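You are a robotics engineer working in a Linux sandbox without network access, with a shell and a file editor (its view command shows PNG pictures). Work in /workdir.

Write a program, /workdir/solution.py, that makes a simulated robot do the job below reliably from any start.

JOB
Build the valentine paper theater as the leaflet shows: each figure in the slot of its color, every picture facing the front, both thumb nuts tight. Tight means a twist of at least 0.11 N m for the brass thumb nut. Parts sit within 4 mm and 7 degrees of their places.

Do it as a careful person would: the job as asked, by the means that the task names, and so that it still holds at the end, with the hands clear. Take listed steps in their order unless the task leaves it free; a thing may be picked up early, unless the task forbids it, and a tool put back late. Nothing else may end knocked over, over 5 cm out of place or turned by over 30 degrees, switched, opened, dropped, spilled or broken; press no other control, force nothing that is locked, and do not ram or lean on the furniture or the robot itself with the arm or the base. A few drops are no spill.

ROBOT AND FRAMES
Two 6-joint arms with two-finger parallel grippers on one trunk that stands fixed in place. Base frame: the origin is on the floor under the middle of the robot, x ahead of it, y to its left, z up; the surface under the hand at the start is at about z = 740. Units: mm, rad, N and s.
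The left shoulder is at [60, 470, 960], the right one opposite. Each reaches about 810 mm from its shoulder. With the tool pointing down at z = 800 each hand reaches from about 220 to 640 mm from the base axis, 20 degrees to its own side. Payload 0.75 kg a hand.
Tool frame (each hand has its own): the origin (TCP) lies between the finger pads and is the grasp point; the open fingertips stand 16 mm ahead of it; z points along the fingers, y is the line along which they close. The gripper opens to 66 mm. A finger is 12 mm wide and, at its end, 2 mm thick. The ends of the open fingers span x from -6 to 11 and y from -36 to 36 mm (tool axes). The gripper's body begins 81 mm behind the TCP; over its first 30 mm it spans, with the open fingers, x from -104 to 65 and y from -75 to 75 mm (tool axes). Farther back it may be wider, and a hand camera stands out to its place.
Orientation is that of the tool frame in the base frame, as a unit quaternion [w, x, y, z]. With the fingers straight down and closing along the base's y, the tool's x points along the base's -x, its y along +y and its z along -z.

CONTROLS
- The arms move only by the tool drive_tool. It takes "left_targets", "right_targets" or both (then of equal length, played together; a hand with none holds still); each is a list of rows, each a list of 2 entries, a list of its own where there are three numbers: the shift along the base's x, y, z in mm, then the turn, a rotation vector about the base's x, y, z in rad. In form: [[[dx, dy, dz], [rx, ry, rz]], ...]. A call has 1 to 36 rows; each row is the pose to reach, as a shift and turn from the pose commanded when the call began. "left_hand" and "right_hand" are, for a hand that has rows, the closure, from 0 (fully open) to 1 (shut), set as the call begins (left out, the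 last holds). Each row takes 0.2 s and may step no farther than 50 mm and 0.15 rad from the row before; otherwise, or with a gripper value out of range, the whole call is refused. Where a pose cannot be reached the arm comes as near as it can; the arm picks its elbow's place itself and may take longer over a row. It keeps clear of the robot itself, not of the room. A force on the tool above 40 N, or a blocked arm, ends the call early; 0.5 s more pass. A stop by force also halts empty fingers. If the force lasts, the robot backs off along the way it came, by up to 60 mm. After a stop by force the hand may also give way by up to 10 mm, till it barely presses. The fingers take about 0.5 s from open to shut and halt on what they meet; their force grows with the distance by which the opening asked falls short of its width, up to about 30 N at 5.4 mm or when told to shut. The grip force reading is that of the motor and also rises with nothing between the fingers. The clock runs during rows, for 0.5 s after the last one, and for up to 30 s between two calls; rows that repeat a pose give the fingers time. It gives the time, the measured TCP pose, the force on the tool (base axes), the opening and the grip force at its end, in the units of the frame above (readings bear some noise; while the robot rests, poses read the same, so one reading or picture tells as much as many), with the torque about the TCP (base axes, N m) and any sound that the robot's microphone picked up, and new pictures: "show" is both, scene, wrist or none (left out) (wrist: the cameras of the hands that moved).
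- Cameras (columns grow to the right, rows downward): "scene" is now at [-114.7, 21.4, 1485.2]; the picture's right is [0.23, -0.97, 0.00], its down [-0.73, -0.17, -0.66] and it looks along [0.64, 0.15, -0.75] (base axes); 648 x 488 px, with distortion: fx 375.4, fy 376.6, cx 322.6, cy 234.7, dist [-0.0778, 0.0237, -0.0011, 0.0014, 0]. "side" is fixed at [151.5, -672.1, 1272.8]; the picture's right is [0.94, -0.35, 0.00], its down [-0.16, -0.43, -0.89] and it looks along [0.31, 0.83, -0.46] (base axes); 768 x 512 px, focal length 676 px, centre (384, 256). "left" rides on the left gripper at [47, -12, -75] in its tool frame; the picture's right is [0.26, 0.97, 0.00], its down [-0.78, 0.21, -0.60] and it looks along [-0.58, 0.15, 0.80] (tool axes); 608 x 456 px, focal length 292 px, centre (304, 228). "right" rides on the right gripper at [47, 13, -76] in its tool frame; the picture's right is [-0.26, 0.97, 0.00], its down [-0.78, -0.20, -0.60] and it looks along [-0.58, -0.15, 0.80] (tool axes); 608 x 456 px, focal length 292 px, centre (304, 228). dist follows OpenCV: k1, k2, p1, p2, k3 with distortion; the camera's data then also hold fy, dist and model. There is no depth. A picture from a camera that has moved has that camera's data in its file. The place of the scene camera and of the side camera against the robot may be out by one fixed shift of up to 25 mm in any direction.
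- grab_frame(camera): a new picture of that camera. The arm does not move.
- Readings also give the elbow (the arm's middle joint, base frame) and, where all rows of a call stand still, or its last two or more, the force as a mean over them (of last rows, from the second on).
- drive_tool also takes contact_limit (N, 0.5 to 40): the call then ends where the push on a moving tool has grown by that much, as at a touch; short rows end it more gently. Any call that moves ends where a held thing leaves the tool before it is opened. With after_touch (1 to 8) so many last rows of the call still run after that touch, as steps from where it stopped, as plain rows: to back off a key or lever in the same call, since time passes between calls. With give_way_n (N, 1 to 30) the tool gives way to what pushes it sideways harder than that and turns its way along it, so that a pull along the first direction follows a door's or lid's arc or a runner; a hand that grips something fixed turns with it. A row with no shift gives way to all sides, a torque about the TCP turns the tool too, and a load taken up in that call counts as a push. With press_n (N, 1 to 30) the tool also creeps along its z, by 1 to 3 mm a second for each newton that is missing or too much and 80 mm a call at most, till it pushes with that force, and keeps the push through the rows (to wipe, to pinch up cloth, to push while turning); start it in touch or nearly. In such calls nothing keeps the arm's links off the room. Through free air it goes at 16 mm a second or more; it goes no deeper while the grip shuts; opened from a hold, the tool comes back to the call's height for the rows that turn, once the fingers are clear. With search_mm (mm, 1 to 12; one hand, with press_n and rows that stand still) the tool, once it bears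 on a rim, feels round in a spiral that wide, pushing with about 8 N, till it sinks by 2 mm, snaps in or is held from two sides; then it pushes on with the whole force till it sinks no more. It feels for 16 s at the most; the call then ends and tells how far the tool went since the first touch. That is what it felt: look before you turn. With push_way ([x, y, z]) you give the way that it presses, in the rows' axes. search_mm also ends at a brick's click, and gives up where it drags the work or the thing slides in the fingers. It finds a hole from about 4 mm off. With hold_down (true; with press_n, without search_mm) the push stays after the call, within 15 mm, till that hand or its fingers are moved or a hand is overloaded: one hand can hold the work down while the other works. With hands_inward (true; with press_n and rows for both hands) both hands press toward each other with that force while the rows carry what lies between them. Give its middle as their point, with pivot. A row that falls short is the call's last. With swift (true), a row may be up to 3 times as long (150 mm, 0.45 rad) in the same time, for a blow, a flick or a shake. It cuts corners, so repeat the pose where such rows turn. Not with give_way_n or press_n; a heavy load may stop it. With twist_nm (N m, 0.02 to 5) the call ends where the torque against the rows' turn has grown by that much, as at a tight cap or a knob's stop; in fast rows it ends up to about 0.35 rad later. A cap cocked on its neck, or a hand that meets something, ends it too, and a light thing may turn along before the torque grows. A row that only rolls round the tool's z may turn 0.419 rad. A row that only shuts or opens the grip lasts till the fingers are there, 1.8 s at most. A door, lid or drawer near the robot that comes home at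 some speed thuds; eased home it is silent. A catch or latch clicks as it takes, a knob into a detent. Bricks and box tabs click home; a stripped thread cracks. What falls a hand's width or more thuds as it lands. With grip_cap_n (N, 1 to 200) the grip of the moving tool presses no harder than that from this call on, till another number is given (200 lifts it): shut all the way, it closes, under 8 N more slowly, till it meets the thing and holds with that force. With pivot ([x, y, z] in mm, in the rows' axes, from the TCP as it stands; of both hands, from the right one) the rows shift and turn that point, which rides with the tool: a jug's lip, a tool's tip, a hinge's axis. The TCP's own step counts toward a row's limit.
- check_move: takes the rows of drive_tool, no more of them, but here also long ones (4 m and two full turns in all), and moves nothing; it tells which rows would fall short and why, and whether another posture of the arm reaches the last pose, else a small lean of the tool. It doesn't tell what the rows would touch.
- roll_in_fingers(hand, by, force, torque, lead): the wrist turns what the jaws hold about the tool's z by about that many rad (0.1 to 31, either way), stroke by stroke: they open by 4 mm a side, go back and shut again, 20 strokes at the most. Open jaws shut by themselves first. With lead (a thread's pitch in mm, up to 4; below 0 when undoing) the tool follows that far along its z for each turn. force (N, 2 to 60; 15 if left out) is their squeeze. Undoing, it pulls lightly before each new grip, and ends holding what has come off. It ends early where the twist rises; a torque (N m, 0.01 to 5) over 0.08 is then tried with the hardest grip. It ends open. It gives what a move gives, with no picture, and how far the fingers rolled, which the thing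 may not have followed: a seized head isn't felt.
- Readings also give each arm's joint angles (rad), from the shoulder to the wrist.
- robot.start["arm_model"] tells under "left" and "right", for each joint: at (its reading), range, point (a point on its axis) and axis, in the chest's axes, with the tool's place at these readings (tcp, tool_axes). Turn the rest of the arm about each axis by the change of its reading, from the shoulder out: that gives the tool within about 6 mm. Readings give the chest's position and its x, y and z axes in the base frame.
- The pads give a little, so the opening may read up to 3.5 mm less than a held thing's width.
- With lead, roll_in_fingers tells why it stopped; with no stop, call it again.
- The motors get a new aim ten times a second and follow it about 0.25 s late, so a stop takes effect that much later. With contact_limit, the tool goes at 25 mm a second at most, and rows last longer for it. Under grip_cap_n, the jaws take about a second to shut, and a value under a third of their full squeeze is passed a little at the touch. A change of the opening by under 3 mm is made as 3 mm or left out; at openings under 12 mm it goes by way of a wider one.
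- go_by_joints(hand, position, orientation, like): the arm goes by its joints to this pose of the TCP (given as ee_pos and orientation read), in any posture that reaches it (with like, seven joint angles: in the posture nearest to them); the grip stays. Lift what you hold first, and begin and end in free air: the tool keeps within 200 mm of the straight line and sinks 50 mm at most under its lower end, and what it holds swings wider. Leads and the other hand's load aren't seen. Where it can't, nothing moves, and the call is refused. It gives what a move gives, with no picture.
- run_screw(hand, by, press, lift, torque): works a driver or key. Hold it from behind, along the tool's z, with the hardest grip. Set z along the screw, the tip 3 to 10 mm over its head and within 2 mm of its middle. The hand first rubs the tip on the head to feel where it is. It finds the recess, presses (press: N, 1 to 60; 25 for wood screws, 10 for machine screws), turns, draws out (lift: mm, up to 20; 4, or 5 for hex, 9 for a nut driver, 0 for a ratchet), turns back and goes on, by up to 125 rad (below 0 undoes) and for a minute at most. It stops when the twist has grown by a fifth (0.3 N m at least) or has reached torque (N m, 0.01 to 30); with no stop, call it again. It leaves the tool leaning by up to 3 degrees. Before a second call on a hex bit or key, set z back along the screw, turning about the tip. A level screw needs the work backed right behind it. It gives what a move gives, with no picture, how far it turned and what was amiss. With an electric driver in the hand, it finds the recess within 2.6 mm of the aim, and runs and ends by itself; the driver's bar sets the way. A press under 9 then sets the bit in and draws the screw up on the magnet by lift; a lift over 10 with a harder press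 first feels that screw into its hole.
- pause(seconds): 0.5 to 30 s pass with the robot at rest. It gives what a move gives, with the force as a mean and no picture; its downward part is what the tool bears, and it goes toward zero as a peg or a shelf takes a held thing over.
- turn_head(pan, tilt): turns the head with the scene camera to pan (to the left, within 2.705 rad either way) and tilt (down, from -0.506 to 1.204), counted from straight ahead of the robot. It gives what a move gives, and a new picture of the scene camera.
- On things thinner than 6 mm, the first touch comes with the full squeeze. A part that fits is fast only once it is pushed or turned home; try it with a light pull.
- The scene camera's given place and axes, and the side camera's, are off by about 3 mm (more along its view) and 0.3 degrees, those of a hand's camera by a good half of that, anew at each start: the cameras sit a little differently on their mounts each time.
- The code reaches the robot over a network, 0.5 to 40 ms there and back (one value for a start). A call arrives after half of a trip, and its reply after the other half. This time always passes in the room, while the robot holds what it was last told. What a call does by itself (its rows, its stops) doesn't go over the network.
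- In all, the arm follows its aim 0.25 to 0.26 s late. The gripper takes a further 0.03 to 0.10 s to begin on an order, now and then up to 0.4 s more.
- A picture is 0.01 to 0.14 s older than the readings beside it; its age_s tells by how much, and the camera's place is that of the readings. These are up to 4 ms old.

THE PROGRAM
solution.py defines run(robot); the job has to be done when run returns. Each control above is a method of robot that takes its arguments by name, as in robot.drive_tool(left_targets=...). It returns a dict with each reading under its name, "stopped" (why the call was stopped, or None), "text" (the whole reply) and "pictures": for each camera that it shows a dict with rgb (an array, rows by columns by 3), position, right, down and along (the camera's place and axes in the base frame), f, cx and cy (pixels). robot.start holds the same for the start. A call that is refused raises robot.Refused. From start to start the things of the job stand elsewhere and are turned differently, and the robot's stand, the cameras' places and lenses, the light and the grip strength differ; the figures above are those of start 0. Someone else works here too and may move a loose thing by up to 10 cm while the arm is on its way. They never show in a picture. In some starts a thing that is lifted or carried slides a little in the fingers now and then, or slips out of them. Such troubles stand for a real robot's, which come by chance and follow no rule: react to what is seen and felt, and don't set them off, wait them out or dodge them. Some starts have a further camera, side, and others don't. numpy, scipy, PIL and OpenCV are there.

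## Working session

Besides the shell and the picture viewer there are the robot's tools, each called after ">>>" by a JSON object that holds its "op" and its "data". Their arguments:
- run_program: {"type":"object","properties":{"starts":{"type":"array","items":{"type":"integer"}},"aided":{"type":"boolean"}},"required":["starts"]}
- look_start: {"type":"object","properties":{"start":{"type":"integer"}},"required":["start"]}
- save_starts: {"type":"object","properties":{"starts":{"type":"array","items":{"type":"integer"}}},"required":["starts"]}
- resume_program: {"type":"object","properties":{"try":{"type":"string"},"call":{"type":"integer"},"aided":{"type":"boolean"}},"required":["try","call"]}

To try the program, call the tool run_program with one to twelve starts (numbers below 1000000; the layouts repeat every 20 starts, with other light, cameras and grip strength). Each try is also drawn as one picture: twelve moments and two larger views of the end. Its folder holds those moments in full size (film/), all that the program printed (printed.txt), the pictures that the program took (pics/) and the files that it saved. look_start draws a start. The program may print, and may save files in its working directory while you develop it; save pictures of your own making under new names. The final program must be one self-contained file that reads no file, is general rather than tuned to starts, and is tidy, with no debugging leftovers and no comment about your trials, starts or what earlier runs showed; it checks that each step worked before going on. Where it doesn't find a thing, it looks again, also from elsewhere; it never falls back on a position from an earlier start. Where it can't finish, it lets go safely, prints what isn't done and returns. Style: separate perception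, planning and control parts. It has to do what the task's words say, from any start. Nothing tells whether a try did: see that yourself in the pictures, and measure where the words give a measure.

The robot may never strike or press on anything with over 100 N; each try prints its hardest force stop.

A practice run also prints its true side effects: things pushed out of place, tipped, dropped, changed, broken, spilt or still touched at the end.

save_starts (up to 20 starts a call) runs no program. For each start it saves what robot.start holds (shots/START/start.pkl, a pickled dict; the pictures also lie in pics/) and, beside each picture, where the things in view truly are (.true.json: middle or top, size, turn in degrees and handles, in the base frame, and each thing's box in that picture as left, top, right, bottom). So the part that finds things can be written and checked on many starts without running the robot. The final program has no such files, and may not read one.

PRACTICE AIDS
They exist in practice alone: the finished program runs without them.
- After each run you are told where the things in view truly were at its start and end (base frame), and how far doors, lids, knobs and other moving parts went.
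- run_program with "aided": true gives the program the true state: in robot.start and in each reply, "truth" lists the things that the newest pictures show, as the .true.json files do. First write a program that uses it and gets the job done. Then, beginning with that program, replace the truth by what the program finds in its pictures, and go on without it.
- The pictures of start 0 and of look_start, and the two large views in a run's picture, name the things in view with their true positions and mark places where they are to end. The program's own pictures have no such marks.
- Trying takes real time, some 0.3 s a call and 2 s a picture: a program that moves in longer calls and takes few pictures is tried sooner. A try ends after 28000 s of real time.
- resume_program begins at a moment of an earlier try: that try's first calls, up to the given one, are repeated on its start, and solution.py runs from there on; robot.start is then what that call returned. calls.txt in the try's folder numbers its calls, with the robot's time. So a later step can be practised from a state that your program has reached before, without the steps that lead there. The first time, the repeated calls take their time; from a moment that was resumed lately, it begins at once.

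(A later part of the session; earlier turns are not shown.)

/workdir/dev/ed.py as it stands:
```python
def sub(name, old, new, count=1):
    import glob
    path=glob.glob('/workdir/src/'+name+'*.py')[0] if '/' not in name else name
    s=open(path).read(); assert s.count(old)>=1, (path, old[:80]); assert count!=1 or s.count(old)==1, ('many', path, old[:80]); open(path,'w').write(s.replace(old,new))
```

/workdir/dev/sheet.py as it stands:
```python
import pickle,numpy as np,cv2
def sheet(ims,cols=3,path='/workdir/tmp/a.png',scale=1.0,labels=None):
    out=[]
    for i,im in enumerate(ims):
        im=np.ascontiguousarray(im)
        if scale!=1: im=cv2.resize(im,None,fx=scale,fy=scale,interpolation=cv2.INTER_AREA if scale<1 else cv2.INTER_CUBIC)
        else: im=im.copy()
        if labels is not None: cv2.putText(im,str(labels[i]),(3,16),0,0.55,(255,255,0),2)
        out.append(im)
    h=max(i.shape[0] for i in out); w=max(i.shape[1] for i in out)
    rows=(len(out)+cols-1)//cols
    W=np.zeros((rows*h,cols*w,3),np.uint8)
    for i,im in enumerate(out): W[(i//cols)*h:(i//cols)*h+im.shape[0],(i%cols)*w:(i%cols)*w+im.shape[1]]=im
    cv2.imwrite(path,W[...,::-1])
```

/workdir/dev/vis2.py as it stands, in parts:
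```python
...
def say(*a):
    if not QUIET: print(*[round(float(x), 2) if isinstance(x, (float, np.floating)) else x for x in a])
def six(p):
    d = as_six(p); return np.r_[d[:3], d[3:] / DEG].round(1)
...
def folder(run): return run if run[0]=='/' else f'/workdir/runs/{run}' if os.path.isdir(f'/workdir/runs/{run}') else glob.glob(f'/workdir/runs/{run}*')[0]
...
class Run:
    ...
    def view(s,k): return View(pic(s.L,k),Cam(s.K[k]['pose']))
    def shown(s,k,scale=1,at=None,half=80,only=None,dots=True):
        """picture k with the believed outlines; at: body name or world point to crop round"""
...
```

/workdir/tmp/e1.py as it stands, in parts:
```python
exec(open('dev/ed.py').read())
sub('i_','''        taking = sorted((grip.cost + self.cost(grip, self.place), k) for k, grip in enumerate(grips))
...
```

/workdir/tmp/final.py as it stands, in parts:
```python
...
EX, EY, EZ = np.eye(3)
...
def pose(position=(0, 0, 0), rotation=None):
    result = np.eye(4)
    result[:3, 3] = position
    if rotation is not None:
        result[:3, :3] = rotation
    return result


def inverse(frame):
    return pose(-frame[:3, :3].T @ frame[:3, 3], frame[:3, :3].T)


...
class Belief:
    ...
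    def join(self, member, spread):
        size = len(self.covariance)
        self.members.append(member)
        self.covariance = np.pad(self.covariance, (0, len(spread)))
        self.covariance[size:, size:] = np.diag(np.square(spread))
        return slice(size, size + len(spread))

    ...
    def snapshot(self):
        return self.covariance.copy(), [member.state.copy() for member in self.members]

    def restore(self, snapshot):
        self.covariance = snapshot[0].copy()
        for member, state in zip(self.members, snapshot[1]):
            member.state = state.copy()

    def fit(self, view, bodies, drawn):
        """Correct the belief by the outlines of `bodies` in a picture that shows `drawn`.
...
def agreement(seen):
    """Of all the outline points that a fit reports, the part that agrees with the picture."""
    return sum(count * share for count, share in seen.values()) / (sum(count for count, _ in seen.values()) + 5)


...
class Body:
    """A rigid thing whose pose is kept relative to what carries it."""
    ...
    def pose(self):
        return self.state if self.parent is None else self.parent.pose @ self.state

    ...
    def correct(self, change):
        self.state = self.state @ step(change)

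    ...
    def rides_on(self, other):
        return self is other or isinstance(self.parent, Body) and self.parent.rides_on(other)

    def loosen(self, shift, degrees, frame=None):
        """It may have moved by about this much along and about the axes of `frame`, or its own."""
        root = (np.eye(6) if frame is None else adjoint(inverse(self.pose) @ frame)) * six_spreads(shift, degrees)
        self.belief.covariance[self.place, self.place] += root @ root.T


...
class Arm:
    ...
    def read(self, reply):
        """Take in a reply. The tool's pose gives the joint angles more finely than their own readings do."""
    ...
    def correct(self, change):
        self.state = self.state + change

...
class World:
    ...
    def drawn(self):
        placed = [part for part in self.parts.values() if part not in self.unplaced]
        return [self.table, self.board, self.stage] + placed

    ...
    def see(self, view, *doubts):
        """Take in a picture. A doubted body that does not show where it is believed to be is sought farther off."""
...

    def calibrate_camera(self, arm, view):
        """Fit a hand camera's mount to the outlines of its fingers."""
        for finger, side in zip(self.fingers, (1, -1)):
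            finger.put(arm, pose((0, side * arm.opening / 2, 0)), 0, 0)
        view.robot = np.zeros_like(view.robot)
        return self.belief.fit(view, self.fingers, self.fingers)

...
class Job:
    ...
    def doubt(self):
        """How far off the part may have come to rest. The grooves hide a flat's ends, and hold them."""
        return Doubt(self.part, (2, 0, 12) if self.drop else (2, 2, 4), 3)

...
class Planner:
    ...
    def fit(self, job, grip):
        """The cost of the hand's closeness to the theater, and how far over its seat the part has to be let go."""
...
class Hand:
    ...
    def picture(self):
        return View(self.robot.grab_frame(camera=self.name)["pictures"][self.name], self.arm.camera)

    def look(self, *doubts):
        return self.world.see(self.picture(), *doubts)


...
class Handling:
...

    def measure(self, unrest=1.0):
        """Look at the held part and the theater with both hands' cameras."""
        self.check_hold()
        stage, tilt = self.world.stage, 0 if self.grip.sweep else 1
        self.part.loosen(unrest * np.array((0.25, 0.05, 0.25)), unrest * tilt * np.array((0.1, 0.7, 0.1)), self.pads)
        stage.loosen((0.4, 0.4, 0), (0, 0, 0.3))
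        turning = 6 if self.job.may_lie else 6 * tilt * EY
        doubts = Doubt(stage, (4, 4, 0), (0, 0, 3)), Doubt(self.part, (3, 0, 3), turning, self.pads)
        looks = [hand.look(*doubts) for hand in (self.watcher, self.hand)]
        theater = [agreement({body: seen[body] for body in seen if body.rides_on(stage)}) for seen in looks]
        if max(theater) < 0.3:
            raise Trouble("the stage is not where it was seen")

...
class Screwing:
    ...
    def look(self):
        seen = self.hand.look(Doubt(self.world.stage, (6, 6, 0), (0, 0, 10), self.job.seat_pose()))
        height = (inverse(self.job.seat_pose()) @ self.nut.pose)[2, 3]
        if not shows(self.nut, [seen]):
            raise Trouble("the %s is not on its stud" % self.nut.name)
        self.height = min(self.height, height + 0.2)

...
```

```bash
cd /workdir; export OMP_NUM_THREADS=1 OPENBLAS_NUM_THREADS=1
cat > dev/slid.py <<'EOF'
"""python dev/slid.py RUN...: pooled agreement of the held part for several guessed falls, at each logged measure"""
import sys,re
exec(open('/workdir/dev/vis2.py').read())
for run in sys.argv[1:]:
    R=Run(run); w=R.w; name=None; last=None
    for line in open(folder(run)+'/out.txt'):
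        m=re.match(r'(\d+) JOB (.*?) (left|right) \d',line)
        if m: name=m[2]; n=0
        m=re.match(r'(\d+) +measure',line)
        if not m or name is None: continue
        k=int(m[1]); n+=1
        if n>3 and not (run.endswith('1010') and name=='right wall'): continue
        if k-1 not in R.K or k not in R.K: continue
        part=R.B[name]; out=[]
        views=[R.view(j) for j in (k-1,k)]
        D=[]
        for nm,p in R.K[k]['bodies'].items(): b=R.B[nm]; b.parent=None; b.state=p; D.append(b)
        for v in views:
            v.camera=Body(w.belief,'c',None,v.pose) if 0 else v.camera
            v.camera.motions=lambda: np.zeros((6,len(w.belief.covariance)))
        P=R.K[k]['bodies'][name]; t=time.time()
        for fall in (0,7,14):
            w.belief.covariance[:]=0
            part.state=P@pose(-EZ*fall)
            ax=(0.3,3,3) if not (name.endswith('wall') or name in('roof','bush') or name.endswith('nut')) else (3,0.3,3)
            top=part.pose@pose(EZ*(part.shape.boxes[:,1,2].max()-10))
            part.loosen(ax,(5,0.4,0.4) if ax[0]<1 else (0.4,5,0.4),top)
            seen=[w.belief.fit(v,[part],D)[part] for v in views]
            out.append((agreement(dict(enumerate(seen))),(inverse(P)@part.pose)[2,3]))
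        best=max(out[1:]); flag='***' if best[0]>out[0][0]+0.02 and abs(best[1]-out[0][1])>2 else ''
        print(run,k,name,' '.join('%.2f@%5.1f'%o for o in out),flag,'%.1fs'%(time.time()-t),flush=True)
EOF
(timeout 400 python3 dev/slid.py 030_start1010 030_start1000 030_start1002 030_start1004 030_start1006 030_start1008 > tmp/slidA.txt 2>&1 &) ; (timeout 400 python3 dev/slid.py 030_start1001 030_start1003 030_start1005 030_start1007 030_start1009 030_start1011 > tmp/slidB.txt 2>&1 &); sleep 45; cat tmp/slidA.txt | head -60
```

```text
030_start1010 60 mail box 0.64@ -0.3 0.59@ -0.5 0.26@-18.3  0.4s
030_start1010 63 mail box 0.56@  0.2 0.60@  0.0 0.26@-14.5  0.4s
030_start1010 69 mail box 0.57@  0.0 0.35@ -8.9 0.34@ -9.7  0.4s
030_start1010 92 lamb 0.55@  0.1 0.56@ -0.0 0.39@-20.7  0.5s
030_start1010 95 lamb 0.57@ -0.1 0.57@  0.1 0.34@-15.7  0.5s
030_start1010 99 lamb 0.53@ -0.1 0.53@ -0.2 0.29@-13.5  0.5s
030_start1010 129 bear 0.63@ -0.1 0.63@ -0.0 0.30@-17.5  0.6s
030_start1010 132 bear 0.61@ -0.1 0.64@ -0.2 0.35@-16.7  0.6s
030_start1010 135 bear 0.62@  0.0 0.63@ -0.0 0.34@-18.5  0.5s
030_start1010 219 puppy 0.65@ -0.0 0.67@ -0.1 0.52@-11.9  0.6s
030_start1010 222 puppy 0.60@ -0.2 0.58@ -0.2 0.46@-15.8  0.5s
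030_start1010 228 puppy 0.58@  0.2 0.59@ -0.4 0.48@-15.5  0.5s
030_start1010 251 left wall 0.68@ -1.3 0.61@ -8.3 0.61@ -8.4  0.8s
030_start1010 254 left wall 0.67@  0.0 0.61@ -7.1 0.58@-13.7  0.8s
030_start1010 259 left wall 0.67@ -0.1 0.62@ -6.8 0.61@-12.4  0.8s
030_start1010 283 right wall 0.58@  1.4 0.57@ -6.2 0.70@-14.8 *** 0.8s
030_start1010 286 right wall 0.55@ -1.4 0.57@ -5.5 0.69@-15.8 *** 0.8s
030_start1010 289 right wall 0.57@ -3.1 0.70@-15.1 0.70@-15.2 *** 0.8s
030_start1010 293 right wall 0.59@ -2.3 0.72@-13.6 0.72@-13.7 *** 0.8s
030_start1010 297 right wall 0.58@ -4.3 0.70@-12.8 0.70@-12.9 *** 0.8s
030_start1010 302 right wall 0.59@ -2.2 0.71@-12.0 0.71@-12.0 *** 0.6s
030_start1010 306 right wall 0.60@ -1.8 0.69@-12.0 0.70@-12.0 *** 0.5s
030_start1010 311 right wall 0.55@  0.1 0.69@-12.2 0.69@-12.3 *** 0.5s
030_start1010 316 right wall 0.57@ -0.8 0.69@-11.5 0.69@-11.5 *** 0.5s
030_start1010 320 right wall 0.68@-10.6 0.69@-10.6 0.68@-10.6  0.5s
030_start1010 325 right wall 0.59@ -0.4 0.67@-10.3 0.68@-10.3 *** 0.5s
030_start1000 92 mail box 0.61@ -0.0 0.62@ -0.1 0.26@-12.9  0.3s
030_start1000 95 mail box 0.65@  0.0 0.62@ -0.1 0.24@-14.8  0.3s
030_start1000 100 mail box 0.53@  0.1 0.54@ -0.1 0.28@-13.3  0.3s
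030_start1000 124 lamb 0.53@ -0.1 0.51@ -0.0 0.24@-14.2  0.3s
030_start1000 127 lamb 0.49@ -0.2 0.53@ -0.3 0.30@-12.7  0.3s
030_start1000 132 lamb 0.49@ -1.0 0.34@ -7.4 0.31@-12.3  0.3s
030_start1000 153 bear 0.54@  0.1 0.55@  0.1 0.29@-18.8  0.4s
030_start1000 156 bear 0.50@  0.0 0.50@  0.0 0.27@-17.8  0.4s
030_start1000 161 bear 0.53@  0.0 0.54@ -0.0 0.33@ -8.8  0.4s
030_start1000 183 puppy 0.61@  0.2 0.60@  0.0 0.39@-15.8  0.4s
030_start1000 186 puppy 0.56@ -0.0 0.56@ -0.1 0.43@-12.9  0.4s
030_start1000 190 puppy 0.57@ -0.0 0.57@ -0.1 0.43@-15.7  0.4s
030_start1000 217 left wall 0.72@ -0.0 0.62@ -8.6 0.61@-15.8  0.5s
030_start1000 220 left wall 0.70@ -0.5 0.63@ -8.9 0.62@ -9.4  0.5s
030_start1000 226 left wall 0.67@  0.2 0.67@ -0.0 0.61@-14.7  0.6s
030_start1000 247 right wall 0.67@  0.0 0.66@  0.0 0.56@-11.2  0.5s
030_start1000 250 right wall 0.61@ -0.1 0.62@ -0.1 0.52@-13.9  0.6s
030_start1000 255 right wall 0.62@ -0.0 0.63@ -0.0 0.51@-13.7  0.5s
030_start1000 279 blue flat 0.70@  0.0 0.70@  0.0 0.70@ -0.0  0.5s
030_start1000 282 blue flat 0.68@ -0.0 0.68@ -0.1 0.68@ -0.1  0.4s
030_start1000 288 blue flat 0.67@ -0.0 0.68@ -0.0 0.67@ -0.1  0.4s
030_start1000 327 green flat 0.62@ -0.0 0.62@ -0.0 0.62@ -0.0  0.4s
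030_start1000 330 green flat 0.64@  0.0 0.63@ -0.0 0.36@ -9.5  0.4s
030_start1000 340 green flat 0.40@  0.1 0.39@ -5.0 0.36@ -5.3  0.4s
030_start1000 361 pink flat 0.48@  0.0 0.44@ -0.8 0.28@-15.3  0.5s
030_start1000 364 pink flat 0.51@  0.1 0.50@  0.1 0.50@  0.1  0.4s
030_start1000 375 pink flat 0.43@ -0.1 0.46@ -0.0 0.49@ -0.3  0.4s
030_start1000 398 red flat 0.68@  0.0 0.67@ -0.0 0.39@-12.2  0.5s
030_start1000 401 red flat 0.72@ -0.0 0.72@ -0.0 0.42@-12.8  0.4s
030_start1000 411 red flat 0.55@ -0.1 0.35@  0.1 0.11@-15.3  0.4s
030_start1000 433 roof 0.61@ -0.1 0.61@ -0.1 0.12@-13.3  0.5s
030_start1000 436 roof 0.65@ -0.0 0.65@ -0.1 0.09@ -5.6  0.5s
030_start1000 442 roof 0.72@ -0.0 0.72@ -0.0 0.17@ -7.6  0.4s
030_start1000 463 left nut 0.81@ -0.0 0.44@ -6.2 0.32@-14.8  0.4s
```

```bash
cd /workdir; grep -c . tmp/slidA.txt tmp/slidB.txt; grep -h '\*\*\*' tmp/slidA.txt tmp/slidB.txt | grep -v "1010 .* right wall"; awk '/JOB lamb/,/JOB bear/' runs/030_start1007/out.txt | grep -E "peck|TROUBLE|measure" | cut -c1-150 | head -50
```

```text
tmp/slidA.txt:167
tmp/slidB.txt:166
030_start1004 645 bush 0.11@ -4.5 0.16@ -6.5 0.11@-13.4 *** 0.4s
106   measure [-1.  -3.4 24.1 -0.5 -0.2 -0.2] grip [ 0.2 -0.   0.6 -0.1 -0.8  0.1] F [ 0.5 -0.1  2.5] [95.    0.58] [125.     0.64] 0.76 0.87
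109   measure [-4.5  1.4 10.4  0.8  0.3 -0.7] grip [ 0.3 -0.1  0.9 -0.1 -0.7  0.2] F [-8.9  8.5  1.3] [91.    0.57] [124.     0.59] 0.77 0.84
110     peck [-0. -0.] [ 2.07 -0.31 -0.11] [-8.6  7.5  2.7]
113   measure [ 3.8 -1.4 10.1 -0.2 -0.4  0.2] grip [ 0.3 -0.1  0.9 -0.1 -0.7  0.1] F [-6.4  5.4  2.7] [85.    0.62] [104.     0.66] 0.74 0.86
114     peck [-0. -0.] [ 0.77 -1.06  0.02] [-0.4  1.9  2.3]
115     peck [-0.15  0.15] [-1.02 -2.    1.61] [ 0.5 -0.3  3.4]
117   measure [-1.  -2.  11.7 -0.2 -0.3 -0.1] grip [-0.1 -0.1  0.8 -0.1 -0.6  0.1] F [ 0.5 -0.3  3.4] [91.    0.59] [121.     0.67] 0.75 0.87
118     peck [-0.15  0.15] [1.29 1.94 0.39] [ 1.7 -1.4  1.9]
120     peck [-0.15  0.15] [ 0.13  0.31 -0.11] [-1.1  0.2  1.5]
122   measure [-0.5  0.4  9.8  0.2 -0.  -0.1] grip [-0.1 -0.1  1.  -0.1 -0.4  0.1] F [-1.1  0.2  1.5] [91.    0.58] [118.     0.64] 0.76 0.85
123     peck [ 0.15 -0.  ] [-1.24  1.1  -0.42] [-5.8  5.   1.7]
124     peck [ 0.3 -0. ] [ 1.71  0.76 -0.1 ] [-1.7  2.1  2. ]
127   measure [ 3.  -0.2 10.3 -0.4 -0.2  0.4] grip [ 0.1 -0.1  0.8 -0.1 -0.6  0.1] F [ 0.8 -0.9  3.5] [83.    0.57] [104.     0.66] 0.77 0.85
128     peck [ 0.3 -0. ] [-0.3  -0.43  2.59] [ 1.2 -1.2  2.1]
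129     peck [0.6 0.3] [-0.57  2.02 -0.  ] [-3.8  4.4  3.8]
131   measure [-0.7  1.8 10.1 -0.   0.1  0.2] grip [ 0.2 -0.1  0.8 -0.1 -0.7  0.1] F [-3.8  4.4  3.8] [90.    0.55] [107.     0.74] 0.76 0.85
132     peck [0.6 0.3] [0.47 1.2  0.21] [-5.2  4.5  2.9]
134     peck [0.75 0.45] [1.25 0.95 0.19] [ 2.6 -1.8  1.8]
136   measure [ 1.2  1.2 10.1  0.4  0.1 -0. ] grip [-0.1 -0.1  0.9 -0.  -0.3  0.1] F [ 2.6 -1.8  1.8] [95.    0.54] [115.     0.67] 0.76 0.85
137     peck [-1.05 -0.45] [-1.82 -2.14 -0.  ] [ 3.8 -1.8  4.8]
138     peck [ 0.9 -0. ] [2.99 0.78 1.02] [ 0.2 -1.   2.4]
140   measure [ 3.1  0.9 11.2 -0.1 -0.2  0.1] grip [ 0.  -0.1  0.9 -0.  -0.5  0. ] F [ 0.2 -1.   2.4] [92.    0.52] [109.     0.65] 0.77 0.86
141     peck [ 0.9  -0.15] [ 0.31 -0.84  1.72] [ 1.9 -0.7  2.1]
142     peck [-1.2 -0.3] [-1.75 -0.68  0.6 ] [-0.3  0.5  1.8]
144   measure [-1.7 -0.7 10.6 -0.1 -0.3  0.2] grip [-0.1 -0.1  0.7 -0.1 -0.4  0.1] F [-0.3  0.5  1.8] [92.   0.6] [117.     0.65] 0.76 0.86
145     peck [0.9 0.3] [2.62 0.97 1.58] [ 1.4 -2.   2.6]
146     peck [0.6  0.45] [-0.95 -0.3   0.42] [-0.4  1.   1.1]
148   measure [-0.8 -0.2 10.4 -0.  -0.2 -0.2] grip [-0.2 -0.1  0.8 -0.2 -0.2  0.1] F [-0.4  1.   1.1] [90.    0.56] [115.     0.66] 0.75 0.85
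149     peck [0.9 0.3] [1.49 0.99 0.05] [-7.8  5.7  2.7]
149 TROUBLE the lamb does not go in
160   measure [-1.3 -0.4 22.4  0.6  0.1 -0.3] grip [-0.4 -0.1  1.2 -0.2  0.3  0.1] F [-0.3  0.5  2.1] [95.    0.53] [118.     0.65] 0.77 0.87
163   measure [-0.3  0.3 15.1  0.   0.2  0.1] grip [-0.5 -0.1  1.2 -0.2  0.4  0.1] F [ 3.  -2.6  2.2] [92.    0.58] [119.     0.65] 0.77 0.87
164     peck [-0. -0.] [-0.73  0.4  -3.95] [-6.   4.4  2.4]
168   measure [ 0.3 -0.2  0.1 -0.2  0.3  0.2] grip [-0.2 -0.1  1.3 -0.1  0.4  0.1] F [-1.6  2.2  4.5] [69.    0.54] [87.    0.65] 0.75 0.85
```

```bash
cd /workdir; awk '/JOB left nut/,0' runs/030_start1009/out.txt | grep -v peck | cut -c1-200 | head -60
```

```text
412 JOB left nut left 0.96 tilt 0.0 sweep 144.0 drop 0 skew 0
416   approach left nut [59.    0.82] 0.73
418   approach left nut [60.   0.8] 0.68
422   closed 22.3 [-0.7 -0.7 -0.4  0.1  0.2  0.2] [ 0.3 -1.  -0.1]
423   lifted [ 0.79 -0.35 26.4 ] 22.3 [ 0.4  0.6 -3.9]
424 TEXT ['heard: thud', 'stopped in row 8 (left hand): the held thing left the tool; the commanded pose is now the measured one']
424 STOP left stopped in row 8 (left hand): the held thing left the tool; the commanded pose is now the measured one time: 733.6
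left_ee_pos: [335.2, 210.9, 933.0]
left_orientation: [-0.015, 0.153, 0.988, 0.006]
left_force: [1.8, -2.2, 0.5]
left_ft_torque: [0.11, 0.04, -0.01]
left_gripper_width: 0.0
left_grip_force: 24.5
left_joint angles: [0.752, 0.161, 0.0, 1.801, 0.009, 1.211, 0.44]
left_elbow: [138.0, 397.0, 1
425 TROUBLE the left arm stopped: stopped in row 8 (left hand): the held thing left the tool; the commanded pose is now the measured one
429    stage 0.57 [ -4.6 -26.8 764.    0.    0.   -9.7]
429    candidate left nut 0.94 1.56 [-128.9 -134.8  748.     0.     0.     0. ]
429    candidate left nut 0.58 1.11 [-165.3  105.1  740.     0.     0.     0. ]
429    candidate left nut 0.33 0.33 [-106. -236.  748.    0.    0.    0.]
429    candidate right nut 0.58 1.11 [-165.3  105.1  740.     0.     0.     0. ]
429    candidate right nut 0.37 1.0 [-128.9 -134.4  748.     0.     0.     0. ]
429    candidate right nut 0.35 0.35 [-106. -236.  748.    0.    0.    0.]
430 glance [73.    0.67] [12.    0.79] [12.   0.9]
430 JOB left nut left 0.94 tilt 0.0 sweep 144.0 drop 0 skew 0
432   approach left nut [37.    0.44] 0.67
434    WIDE left nut 0.24 0.44 [-1.1 -0.6  5.5  0.8 -8.9  1.1]
434   approach left nut [62.    0.48] 0.63
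437   closed 23.5 [-0.3  0.3 -0.3 -0.2 -0.3 -0. ] [ 1.4 -1.5  1.2]
438   lifted [-1.59  1.16 23.05] 23.5 [ 0.2  0.8 -4.8]
441   lookout [-218.15  -23.52   16.01]
444   measure [-0.2 -1.3 24.2 -0.2 -0.1  0.1] grip [ 0.3  0.1 -0.1  0.   0.4  0. ] F [ 6.6 -6.9  0. ] [17.   0.3] [48.    0.45] 0.62 0.7
447   measure [-1.9 -0.6 14.4 -0.   0.1  0.1] grip [ 1.   0.1 -1.1 -0.   0.4 -0. ] F [ 1.4 -1.3  1.9] [22.    0.35] [48.   0.4] 0.6 0.72
450   measure [-0.9 -1.3 12.  -0.2 -0.2  0.1] grip [ 1.2  0.  -0.9 -0.   0.3 -0. ] F [ 0.6 -2.4  9.8] [16.    0.35] [48.    0.41] 0.59 0.7
454   measure [ 0.5  0.2 12.9 -0.6 -0.4 -0.3] grip [ 1.3  0.  -1.  -0.   0.3 -0. ] F [ 3.8 -4.9 12.9] [19.    0.51] [48.    0.38] 0.59 0.73
458   measure [-1.7  0.1 12.5 -0.6 -0.2 -0.3] grip [ 1.3  0.  -1.1 -0.   0.2 -0.1] F [ 4.3 -4.2 12.2] [17.   0.3] [46.    0.42] 0.57 0.7
462   measure [ 0.7  2.1 14.1 -0.5 -0.5 -0.2] grip [ 1.4 -0.  -1.3 -0.1  0.2 -0.1] F [ 3.7 -4.5 12.7] [18.    0.43] [48.    0.43] 0.59 0.71
466   measure [ 0.7 -0.6 12.8 -0.6 -0.4  0.1] grip [ 1.3 -0.  -1.2 -0.1  0.2 -0.1] F [ 5.2 -5.9 11.7] [20.    0.37] [46.    0.42] 0.58 0.71
470   measure [-1.3  1.  12.3 -0.2 -0.2 -0.2] grip [ 1.3 -0.  -1.1 -0.1  0.2 -0.1] F [-2.9  2.7  6.4] [22.    0.43] [48.    0.39] 0.59 0.69
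474   measure [-0.3 -0.5 12.  -0.3 -0.5  0. ] grip [ 1.2 -0.  -0.9 -0.1  0.2 -0.1] F [ 3.  -2.4  9.5] [22.    0.36] [48.    0.41] 0.58 0.74
478   measure [ 1.4  0.7 13.3 -0.2 -0.8 -0.3] grip [ 1.2 -0.1 -1.1 -0.1  0.2 -0.1] F [ 6.3 -4.7 11.3] [19.    0.42] [48.    0.33] 0.58 0.69
480      lower 4.0 [-2.09 -4.91  9.06] [ 2.8 -3.3  9.6]
483   measure [ 1.1 -1.3 12.3 -0.5 -0.3 -0.2] grip [ 1.4 -0.1 -1.2 -0.1  0.1 -0.2] F [ 6.  -5.7 11.4] [18.    0.25] [49.    0.41] 0.58 0.69
484 TROUBLE the left nut does not go in
490    stage 0.58 [ -3.  -26.7 764.    0.    0.  -10.2]
490    candidate right nut 0.94 1.57 [-129.1 -134.7  748.     0.     0.     0. ]
490    candidate right nut 0.34 0.34 [-106. -240.  748.    0.    0.    0.]
490    candidate right nut 0.33 0.33 [ 112. -148.  748.    0.    0.    0.]
492   lookout [-218.15  -23.52   16.03]
495   measure [-0.6  0.  23.3  0.  -0.1 -0.1] grip [ 1.1 -0.1 -0.9 -0.1  0.1 -0.1] F [ 8.3 -6.8  1.2] [18.   0.4] [50.    0.47] 0.6 0.7
498   measure [-0.8 -0.1 13.8  0.1  0.  -0.4] grip [ 1.2 -0.1 -1.  -0.1  0.1 -0.2] F [ 0.1 -0.5  1.9] [17.    0.26] [47.    0.41] 0.59 0.71
501   measure [-0.3 -1.3 11.8 -0.3 -0.2 -0.3] grip [ 1.2 -0.1 -1.1 -0.1  0.1 -0.2] F [ 3.4 -4.1 10.2] [17.   0.4] [49.    0.44] 0.58 0.69
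505   measure [ 0.7  0.2 12.5 -0.3 -0.4 -0.1] grip [ 1.2 -0.1 -1.  -0.1  0.1 -0.2] F [-0.4 -1.1  7.3] [15.    0.37] [49.    0.36] 0.6 0.68
509   measure [-1.5 -0.1 11.4 -0.8 -0.2 -0.1] grip [ 1.1 -0.1 -0.9 -0.1  0.1 -0.2] F [ 4.3 -5.4 12.2] [20.   0.3] [48.    0.43] 0.6 0.71
512    WIDE left nut 0.16 0.33 [-1.5  0.5  0.5  0.  -0.   0. ]
513   measure [-1.5  2.1 13.  -0.5 -0.3 -0.2] grip [ 1.4 -0.1 -1.4 -0.1  0.  -0.2] F [ 3.2 -4.9 12.4] [17.    0.42] [47.    0.41] 0.59 0.71
517   measure [-1.1 -1.9 11.2 -0.3 -0.6 -0. ] grip [ 1.5 -0.1 -1.4 -0.1  0.  -0.2] F [ 5.8 -5.  11. ] [17.    0.28] [46.    0.41] 0.59 0.7
521   measure [ 0.4  0.9 13.2 -0.7  0.  -0.3] grip [ 1.5 -0.1 -1.5 -0.1  0.  -0.2] F [-1.3  0.   9.3] [17.    0.31] [47.    0.36] 0.59 0.67
525   measure [ 1.7  0.6 13.6 -0.6 -0.3  0.1] grip [ 1.5 -0.1 -1.5 -0.1  0.  -0.2] F [ 0.4 -1.9 11. ] [17.    0.32] [46.   0.4] 0.61 0.64
529   measure [ 0.8 -0.7 11.5 -0.2 -0.2 -0.2] grip [ 1.4 -0.1 -1.5 -0.1  0.  -0.2] F [ 0.8 -2.9 10. ] [19.    0.47] [47.    0.42] 0.56 0.56
```

```bash
cd /workdir; grep -H "END cpu" runs/030*/out.txt runs/029*/out.txt runs/028*/out.txt runs/027*/out.txt | cut -c1-120
```

```text
runs/030_start1000/out.txt:773 END cpu 285.68 sim 1544.3 wall 7395.76
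runs/030_start1001/out.txt:754 END cpu 299.85 sim 1497.3 wall 7291.59
runs/030_start1002/out.txt:742 END cpu 222.24 sim 1442.7 wall 7084.22
runs/030_start1003/out.txt:785 END cpu 238.25 sim 1540.7 wall 7522.56
runs/030_start1004/out.txt:711 END cpu 263.74 sim 1441.0 wall 7182.75
runs/030_start1005/out.txt:778 END cpu 259.22 sim 1563.7 wall 7661.38
runs/030_start1006/out.txt:1111 END cpu 399.32 sim 2096.2 wall 10961.32
runs/030_start1007/out.txt:823 END cpu 342.76 sim 1655.0 wall 7852.15
runs/030_start1008/out.txt:724 END cpu 252.22 sim 1427.5 wall 7038.48
runs/030_start1009/out.txt:729 END cpu 320.32 sim 1419.1 wall 6701.94
runs/030_start1010/out.txt:394 END cpu 251.48 sim 733.5 wall 3133.68
runs/030_start1011/out.txt:808 END cpu 278.47 sim 1584.3 wall 7740.95
runs/029_start401/out.txt:976 END cpu 422.21 sim 1959.3 wall 9176.27
runs/029_start403/out.txt:802 END cpu 315.36 sim 1556.4 wall 8115.46
runs/029_start406/out.txt:1119 END cpu 397.31 sim 2047.8 wall 10452.95
runs/029_start410/out.txt:792 END cpu 305.36 sim 1549.2 wall 8290.27
runs/029_start412/out.txt:1151 END cpu 518.53 sim 2360.7 wall 9868.01
runs/029_start415/out.txt:1113 END cpu 415.59 sim 2107.8 wall 10802.87
runs/029_start417/out.txt:1056 END cpu 398.8 sim 2000.8 wall 10082.37
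runs/029_start418/out.txt:1080 END cpu 567.46 sim 2379.2 wall 9763.57
runs/029_start426/out.txt:1609 END cpu 568.66 sim 2831.4 wall 15226.82
runs/029_start430/out.txt:777 END cpu 301.67 sim 1548.7 wall 8350.92
runs/029_start435/out.txt:1261 END cpu 461.8 sim 2302.9 wall 11826.36
runs/029_start437/out.txt:1085 END cpu 392.02 sim 2044.7 wall 10084.81
runs/028_start320/out.txt:73 END cpu 31.4 sim 123.7 wall 382.76
runs/028_start321/out.txt:145 END cpu 143.45 sim 367.1 wall 935.12
runs/028_start322/out.txt:166 END cpu 111.3 sim 446.9 wall 1128.95
runs/028_start324/out.txt:174 END cpu 118.75 sim 435.5 wall 1196.84
runs/028_start326/out.txt:157 END cpu 156.6 sim 433.5 wall 1065.56
runs/028_start327/out.txt:179 END cpu 119.79 sim 410.5 wall 1108.32
runs/028_start330/out.txt:186 END cpu 125.7 sim 429.8 wall 1236.72
runs/028_start334/out.txt:162 END cpu 87.05 sim 354.1 wall 1007.79
runs/028_start335/out.txt:152 END cpu 45.75 sim 288.1 wall 923.05
runs/028_start336/out.txt:161 END cpu 126.55 sim 431.1 wall 1112.41
runs/027_start300/out.txt:133 END cpu 58.81 sim 278.1 wall 663.08
runs/027_start301/out.txt:87 END cpu 20.48 sim 136.1 wall 409.56
runs/027_start302/out.txt:135 END cpu 57.57 sim 262.7 wall 645.42
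runs/027_start303/out.txt:90 END cpu 21.03 sim 149.9 wall 454.48
runs/027_start304/out.txt:103 END cpu 34.02 sim 208.2 wall 520.43
runs/027_start305/out.txt:170 END cpu 69.33 sim 359.4 wall 862.98
runs/027_start306/out.txt:96 END cpu 23.43 sim 153.1 wall 501.0
runs/027_start307/out.txt:207 END cpu 79.38 sim 428.4 wall 1032.27
runs/027_start308/out.txt:125 END cpu 62.55 sim 253.6 wall 622.33
runs/027_start309/out.txt:132 END cpu 56.4 sim 265.7 wall 660.68
runs/027_start310/out.txt:75 END cpu 28.09 sim 130.4 wall 364.92
runs/027_start311/out.txt:112 END cpu 25.46 sim 182.0 wall 634.71
```

```bash
cd /workdir; export OMP_NUM_THREADS=1 OPENBLAS_NUM_THREADS=1
python3 - <<'EOF'
exec(open('dev/ed.py').read())
sub('g_','''    def calibrate_camera(self''','''    def find_slid(self, views, doubt):
        """Seek a held part lower in the fingers, and believe that if the pictures show it clearly better there."""
        part, before, fits = doubt.body, self.belief.snapshot(), []
        for fall in (0, 7, 14):
            self.belief.restore(before)
            part.correct(np.r_[-EZ * fall, 0, 0, 0])
            part.loosen(*doubt[1:])
            seen = {view: self.belief.fit(view, [part], self.drawn())[part] for view in views}
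            fits.append((agreement(seen), self.belief.snapshot()))
        merit, after = max(fits[1:], key=lambda fit: fit[0])
        self.belief.restore(after if merit > max(0.4, fits[0][0] + 0.06) else before)
        if merit > max(0.4, fits[0][0] + 0.06): say('   SLID', part.name, fits[0][0], merit, six(inverse(before[1][self.belief.members.index(part)]) @ part.state))  # dev

    def calibrate_camera(self''')
sub('k_','''        looks = [hand.look(*doubts) for hand in (self.watcher, self.hand)]
        theater = [agreement({body: seen[body] for body in seen if body.rides_on(stage)}) for seen in looks]
''','''        views = [hand.picture() for hand in (self.watcher, self.hand)]
        looks = [self.world.see(view, *doubts) for view in views]
        if agreement({view: seen[self.part] for view, seen in zip(views, looks)}) < 0.66:
            self.world.find_slid(views, doubts[1])
        theater = [self.theater_in(seen) for seen in looks]
''')
sub('k_','''    def measure(self, unrest=1.0):''','''    def theater_in(self, seen):
        return agreement({body: seen[body] for body in seen if body.rides_on(self.world.stage)})

    def measure(self, unrest=1.0):''')
EOF
python3 - <<'EOF'
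exec(open('/workdir/dev/vis2.py').read())
R=Run('030_start1009')
ims=[R.shown(k,5,at='left nut',half=45,dots=False) for k in (416,418,432,434)]
cv2.imwrite('/workdir/tmp/n1.png',np.hstack(ims)[...,::-1] if 0 else np.hstack(ims))
EOF
sed -n 1,40p dev/vis.py
```

```text
import sys,pickle,os
sys.path.insert(0,'/workdir/dev')
from sheet import *
def load_src(names=None):
    import glob
    src=''
    for f in sorted(glob.glob('/workdir/src/*.py')):
        if names is None or os.path.basename(f)[0] in names: src+=open(f).read()
    return src
def overlay(view,E,agree=None,scale=2,crop=None,flip=True):
    im=cv2.resize(view.rgb,None,fx=scale,fy=scale,interpolation=cv2.INTER_CUBIC)
    for k,p in enumerate(E.pixel):
        q=((p+0.5)*scale-0.5)
        c=(0,255,0) if agree is None or agree[k]>0.5 else (255,0,0)
        cv2.circle(im,(int(q[0]*16),int(q[1]*16)),int(12 if scale<4 else 20),c,-1,cv2.LINE_AA,4)
    if crop: im=im[crop[1]*scale:crop[3]*scale,crop[0]*scale:crop[2]*scale]
    return im[::-1,::-1] if flip else im
def rectify(view,origin,u,v,nu,nv,res):
    a,b=np.meshgrid((np.arange(int(nu*res))+0.5)/res,(np.arange(int(nv*res))+0.5)/res)
    P=np.array(origin,float)+a[...,None]*np.array(u,float)+b[...,None]*np.array(v,float)
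    px=view.project(P.reshape(-1,3)).reshape(a.shape+(2,)).astype(np.float32)
    im=cv2.remap(view.rgb,px[...,0],px[...,1],cv2.INTER_CUBIC)
    ok=cv2.remap((~view.robot).astype(np.uint8),px[...,0],px[...,1],cv2.INTER_NEAREST)
    return im,ok>0
def ticks(im,u0,du,v0,dv,res,every=10):
    im=np.ascontiguousarray(im).copy(); H,W=im.shape[:2]
    for val in range(-1000,1000,every):
        x=(val-u0)*du*res-0.5
        if 0<=x<W-1:
            for y in range(0,H,8): im[y,int(round(x))]=(255,255,0)
            cv2.putText(im,str(val),(int(x)+2,10),0,0.35,(255,255,0),1)
        y=(val-v0)*dv*res-0.5
        if 0<=y<H-1:
            im[int(round(y)),::8]=(255,255,0); cv2.putText(im,str(val),(0,int(y)-2),0,0.35,(255,255,0),1)
    return im
```

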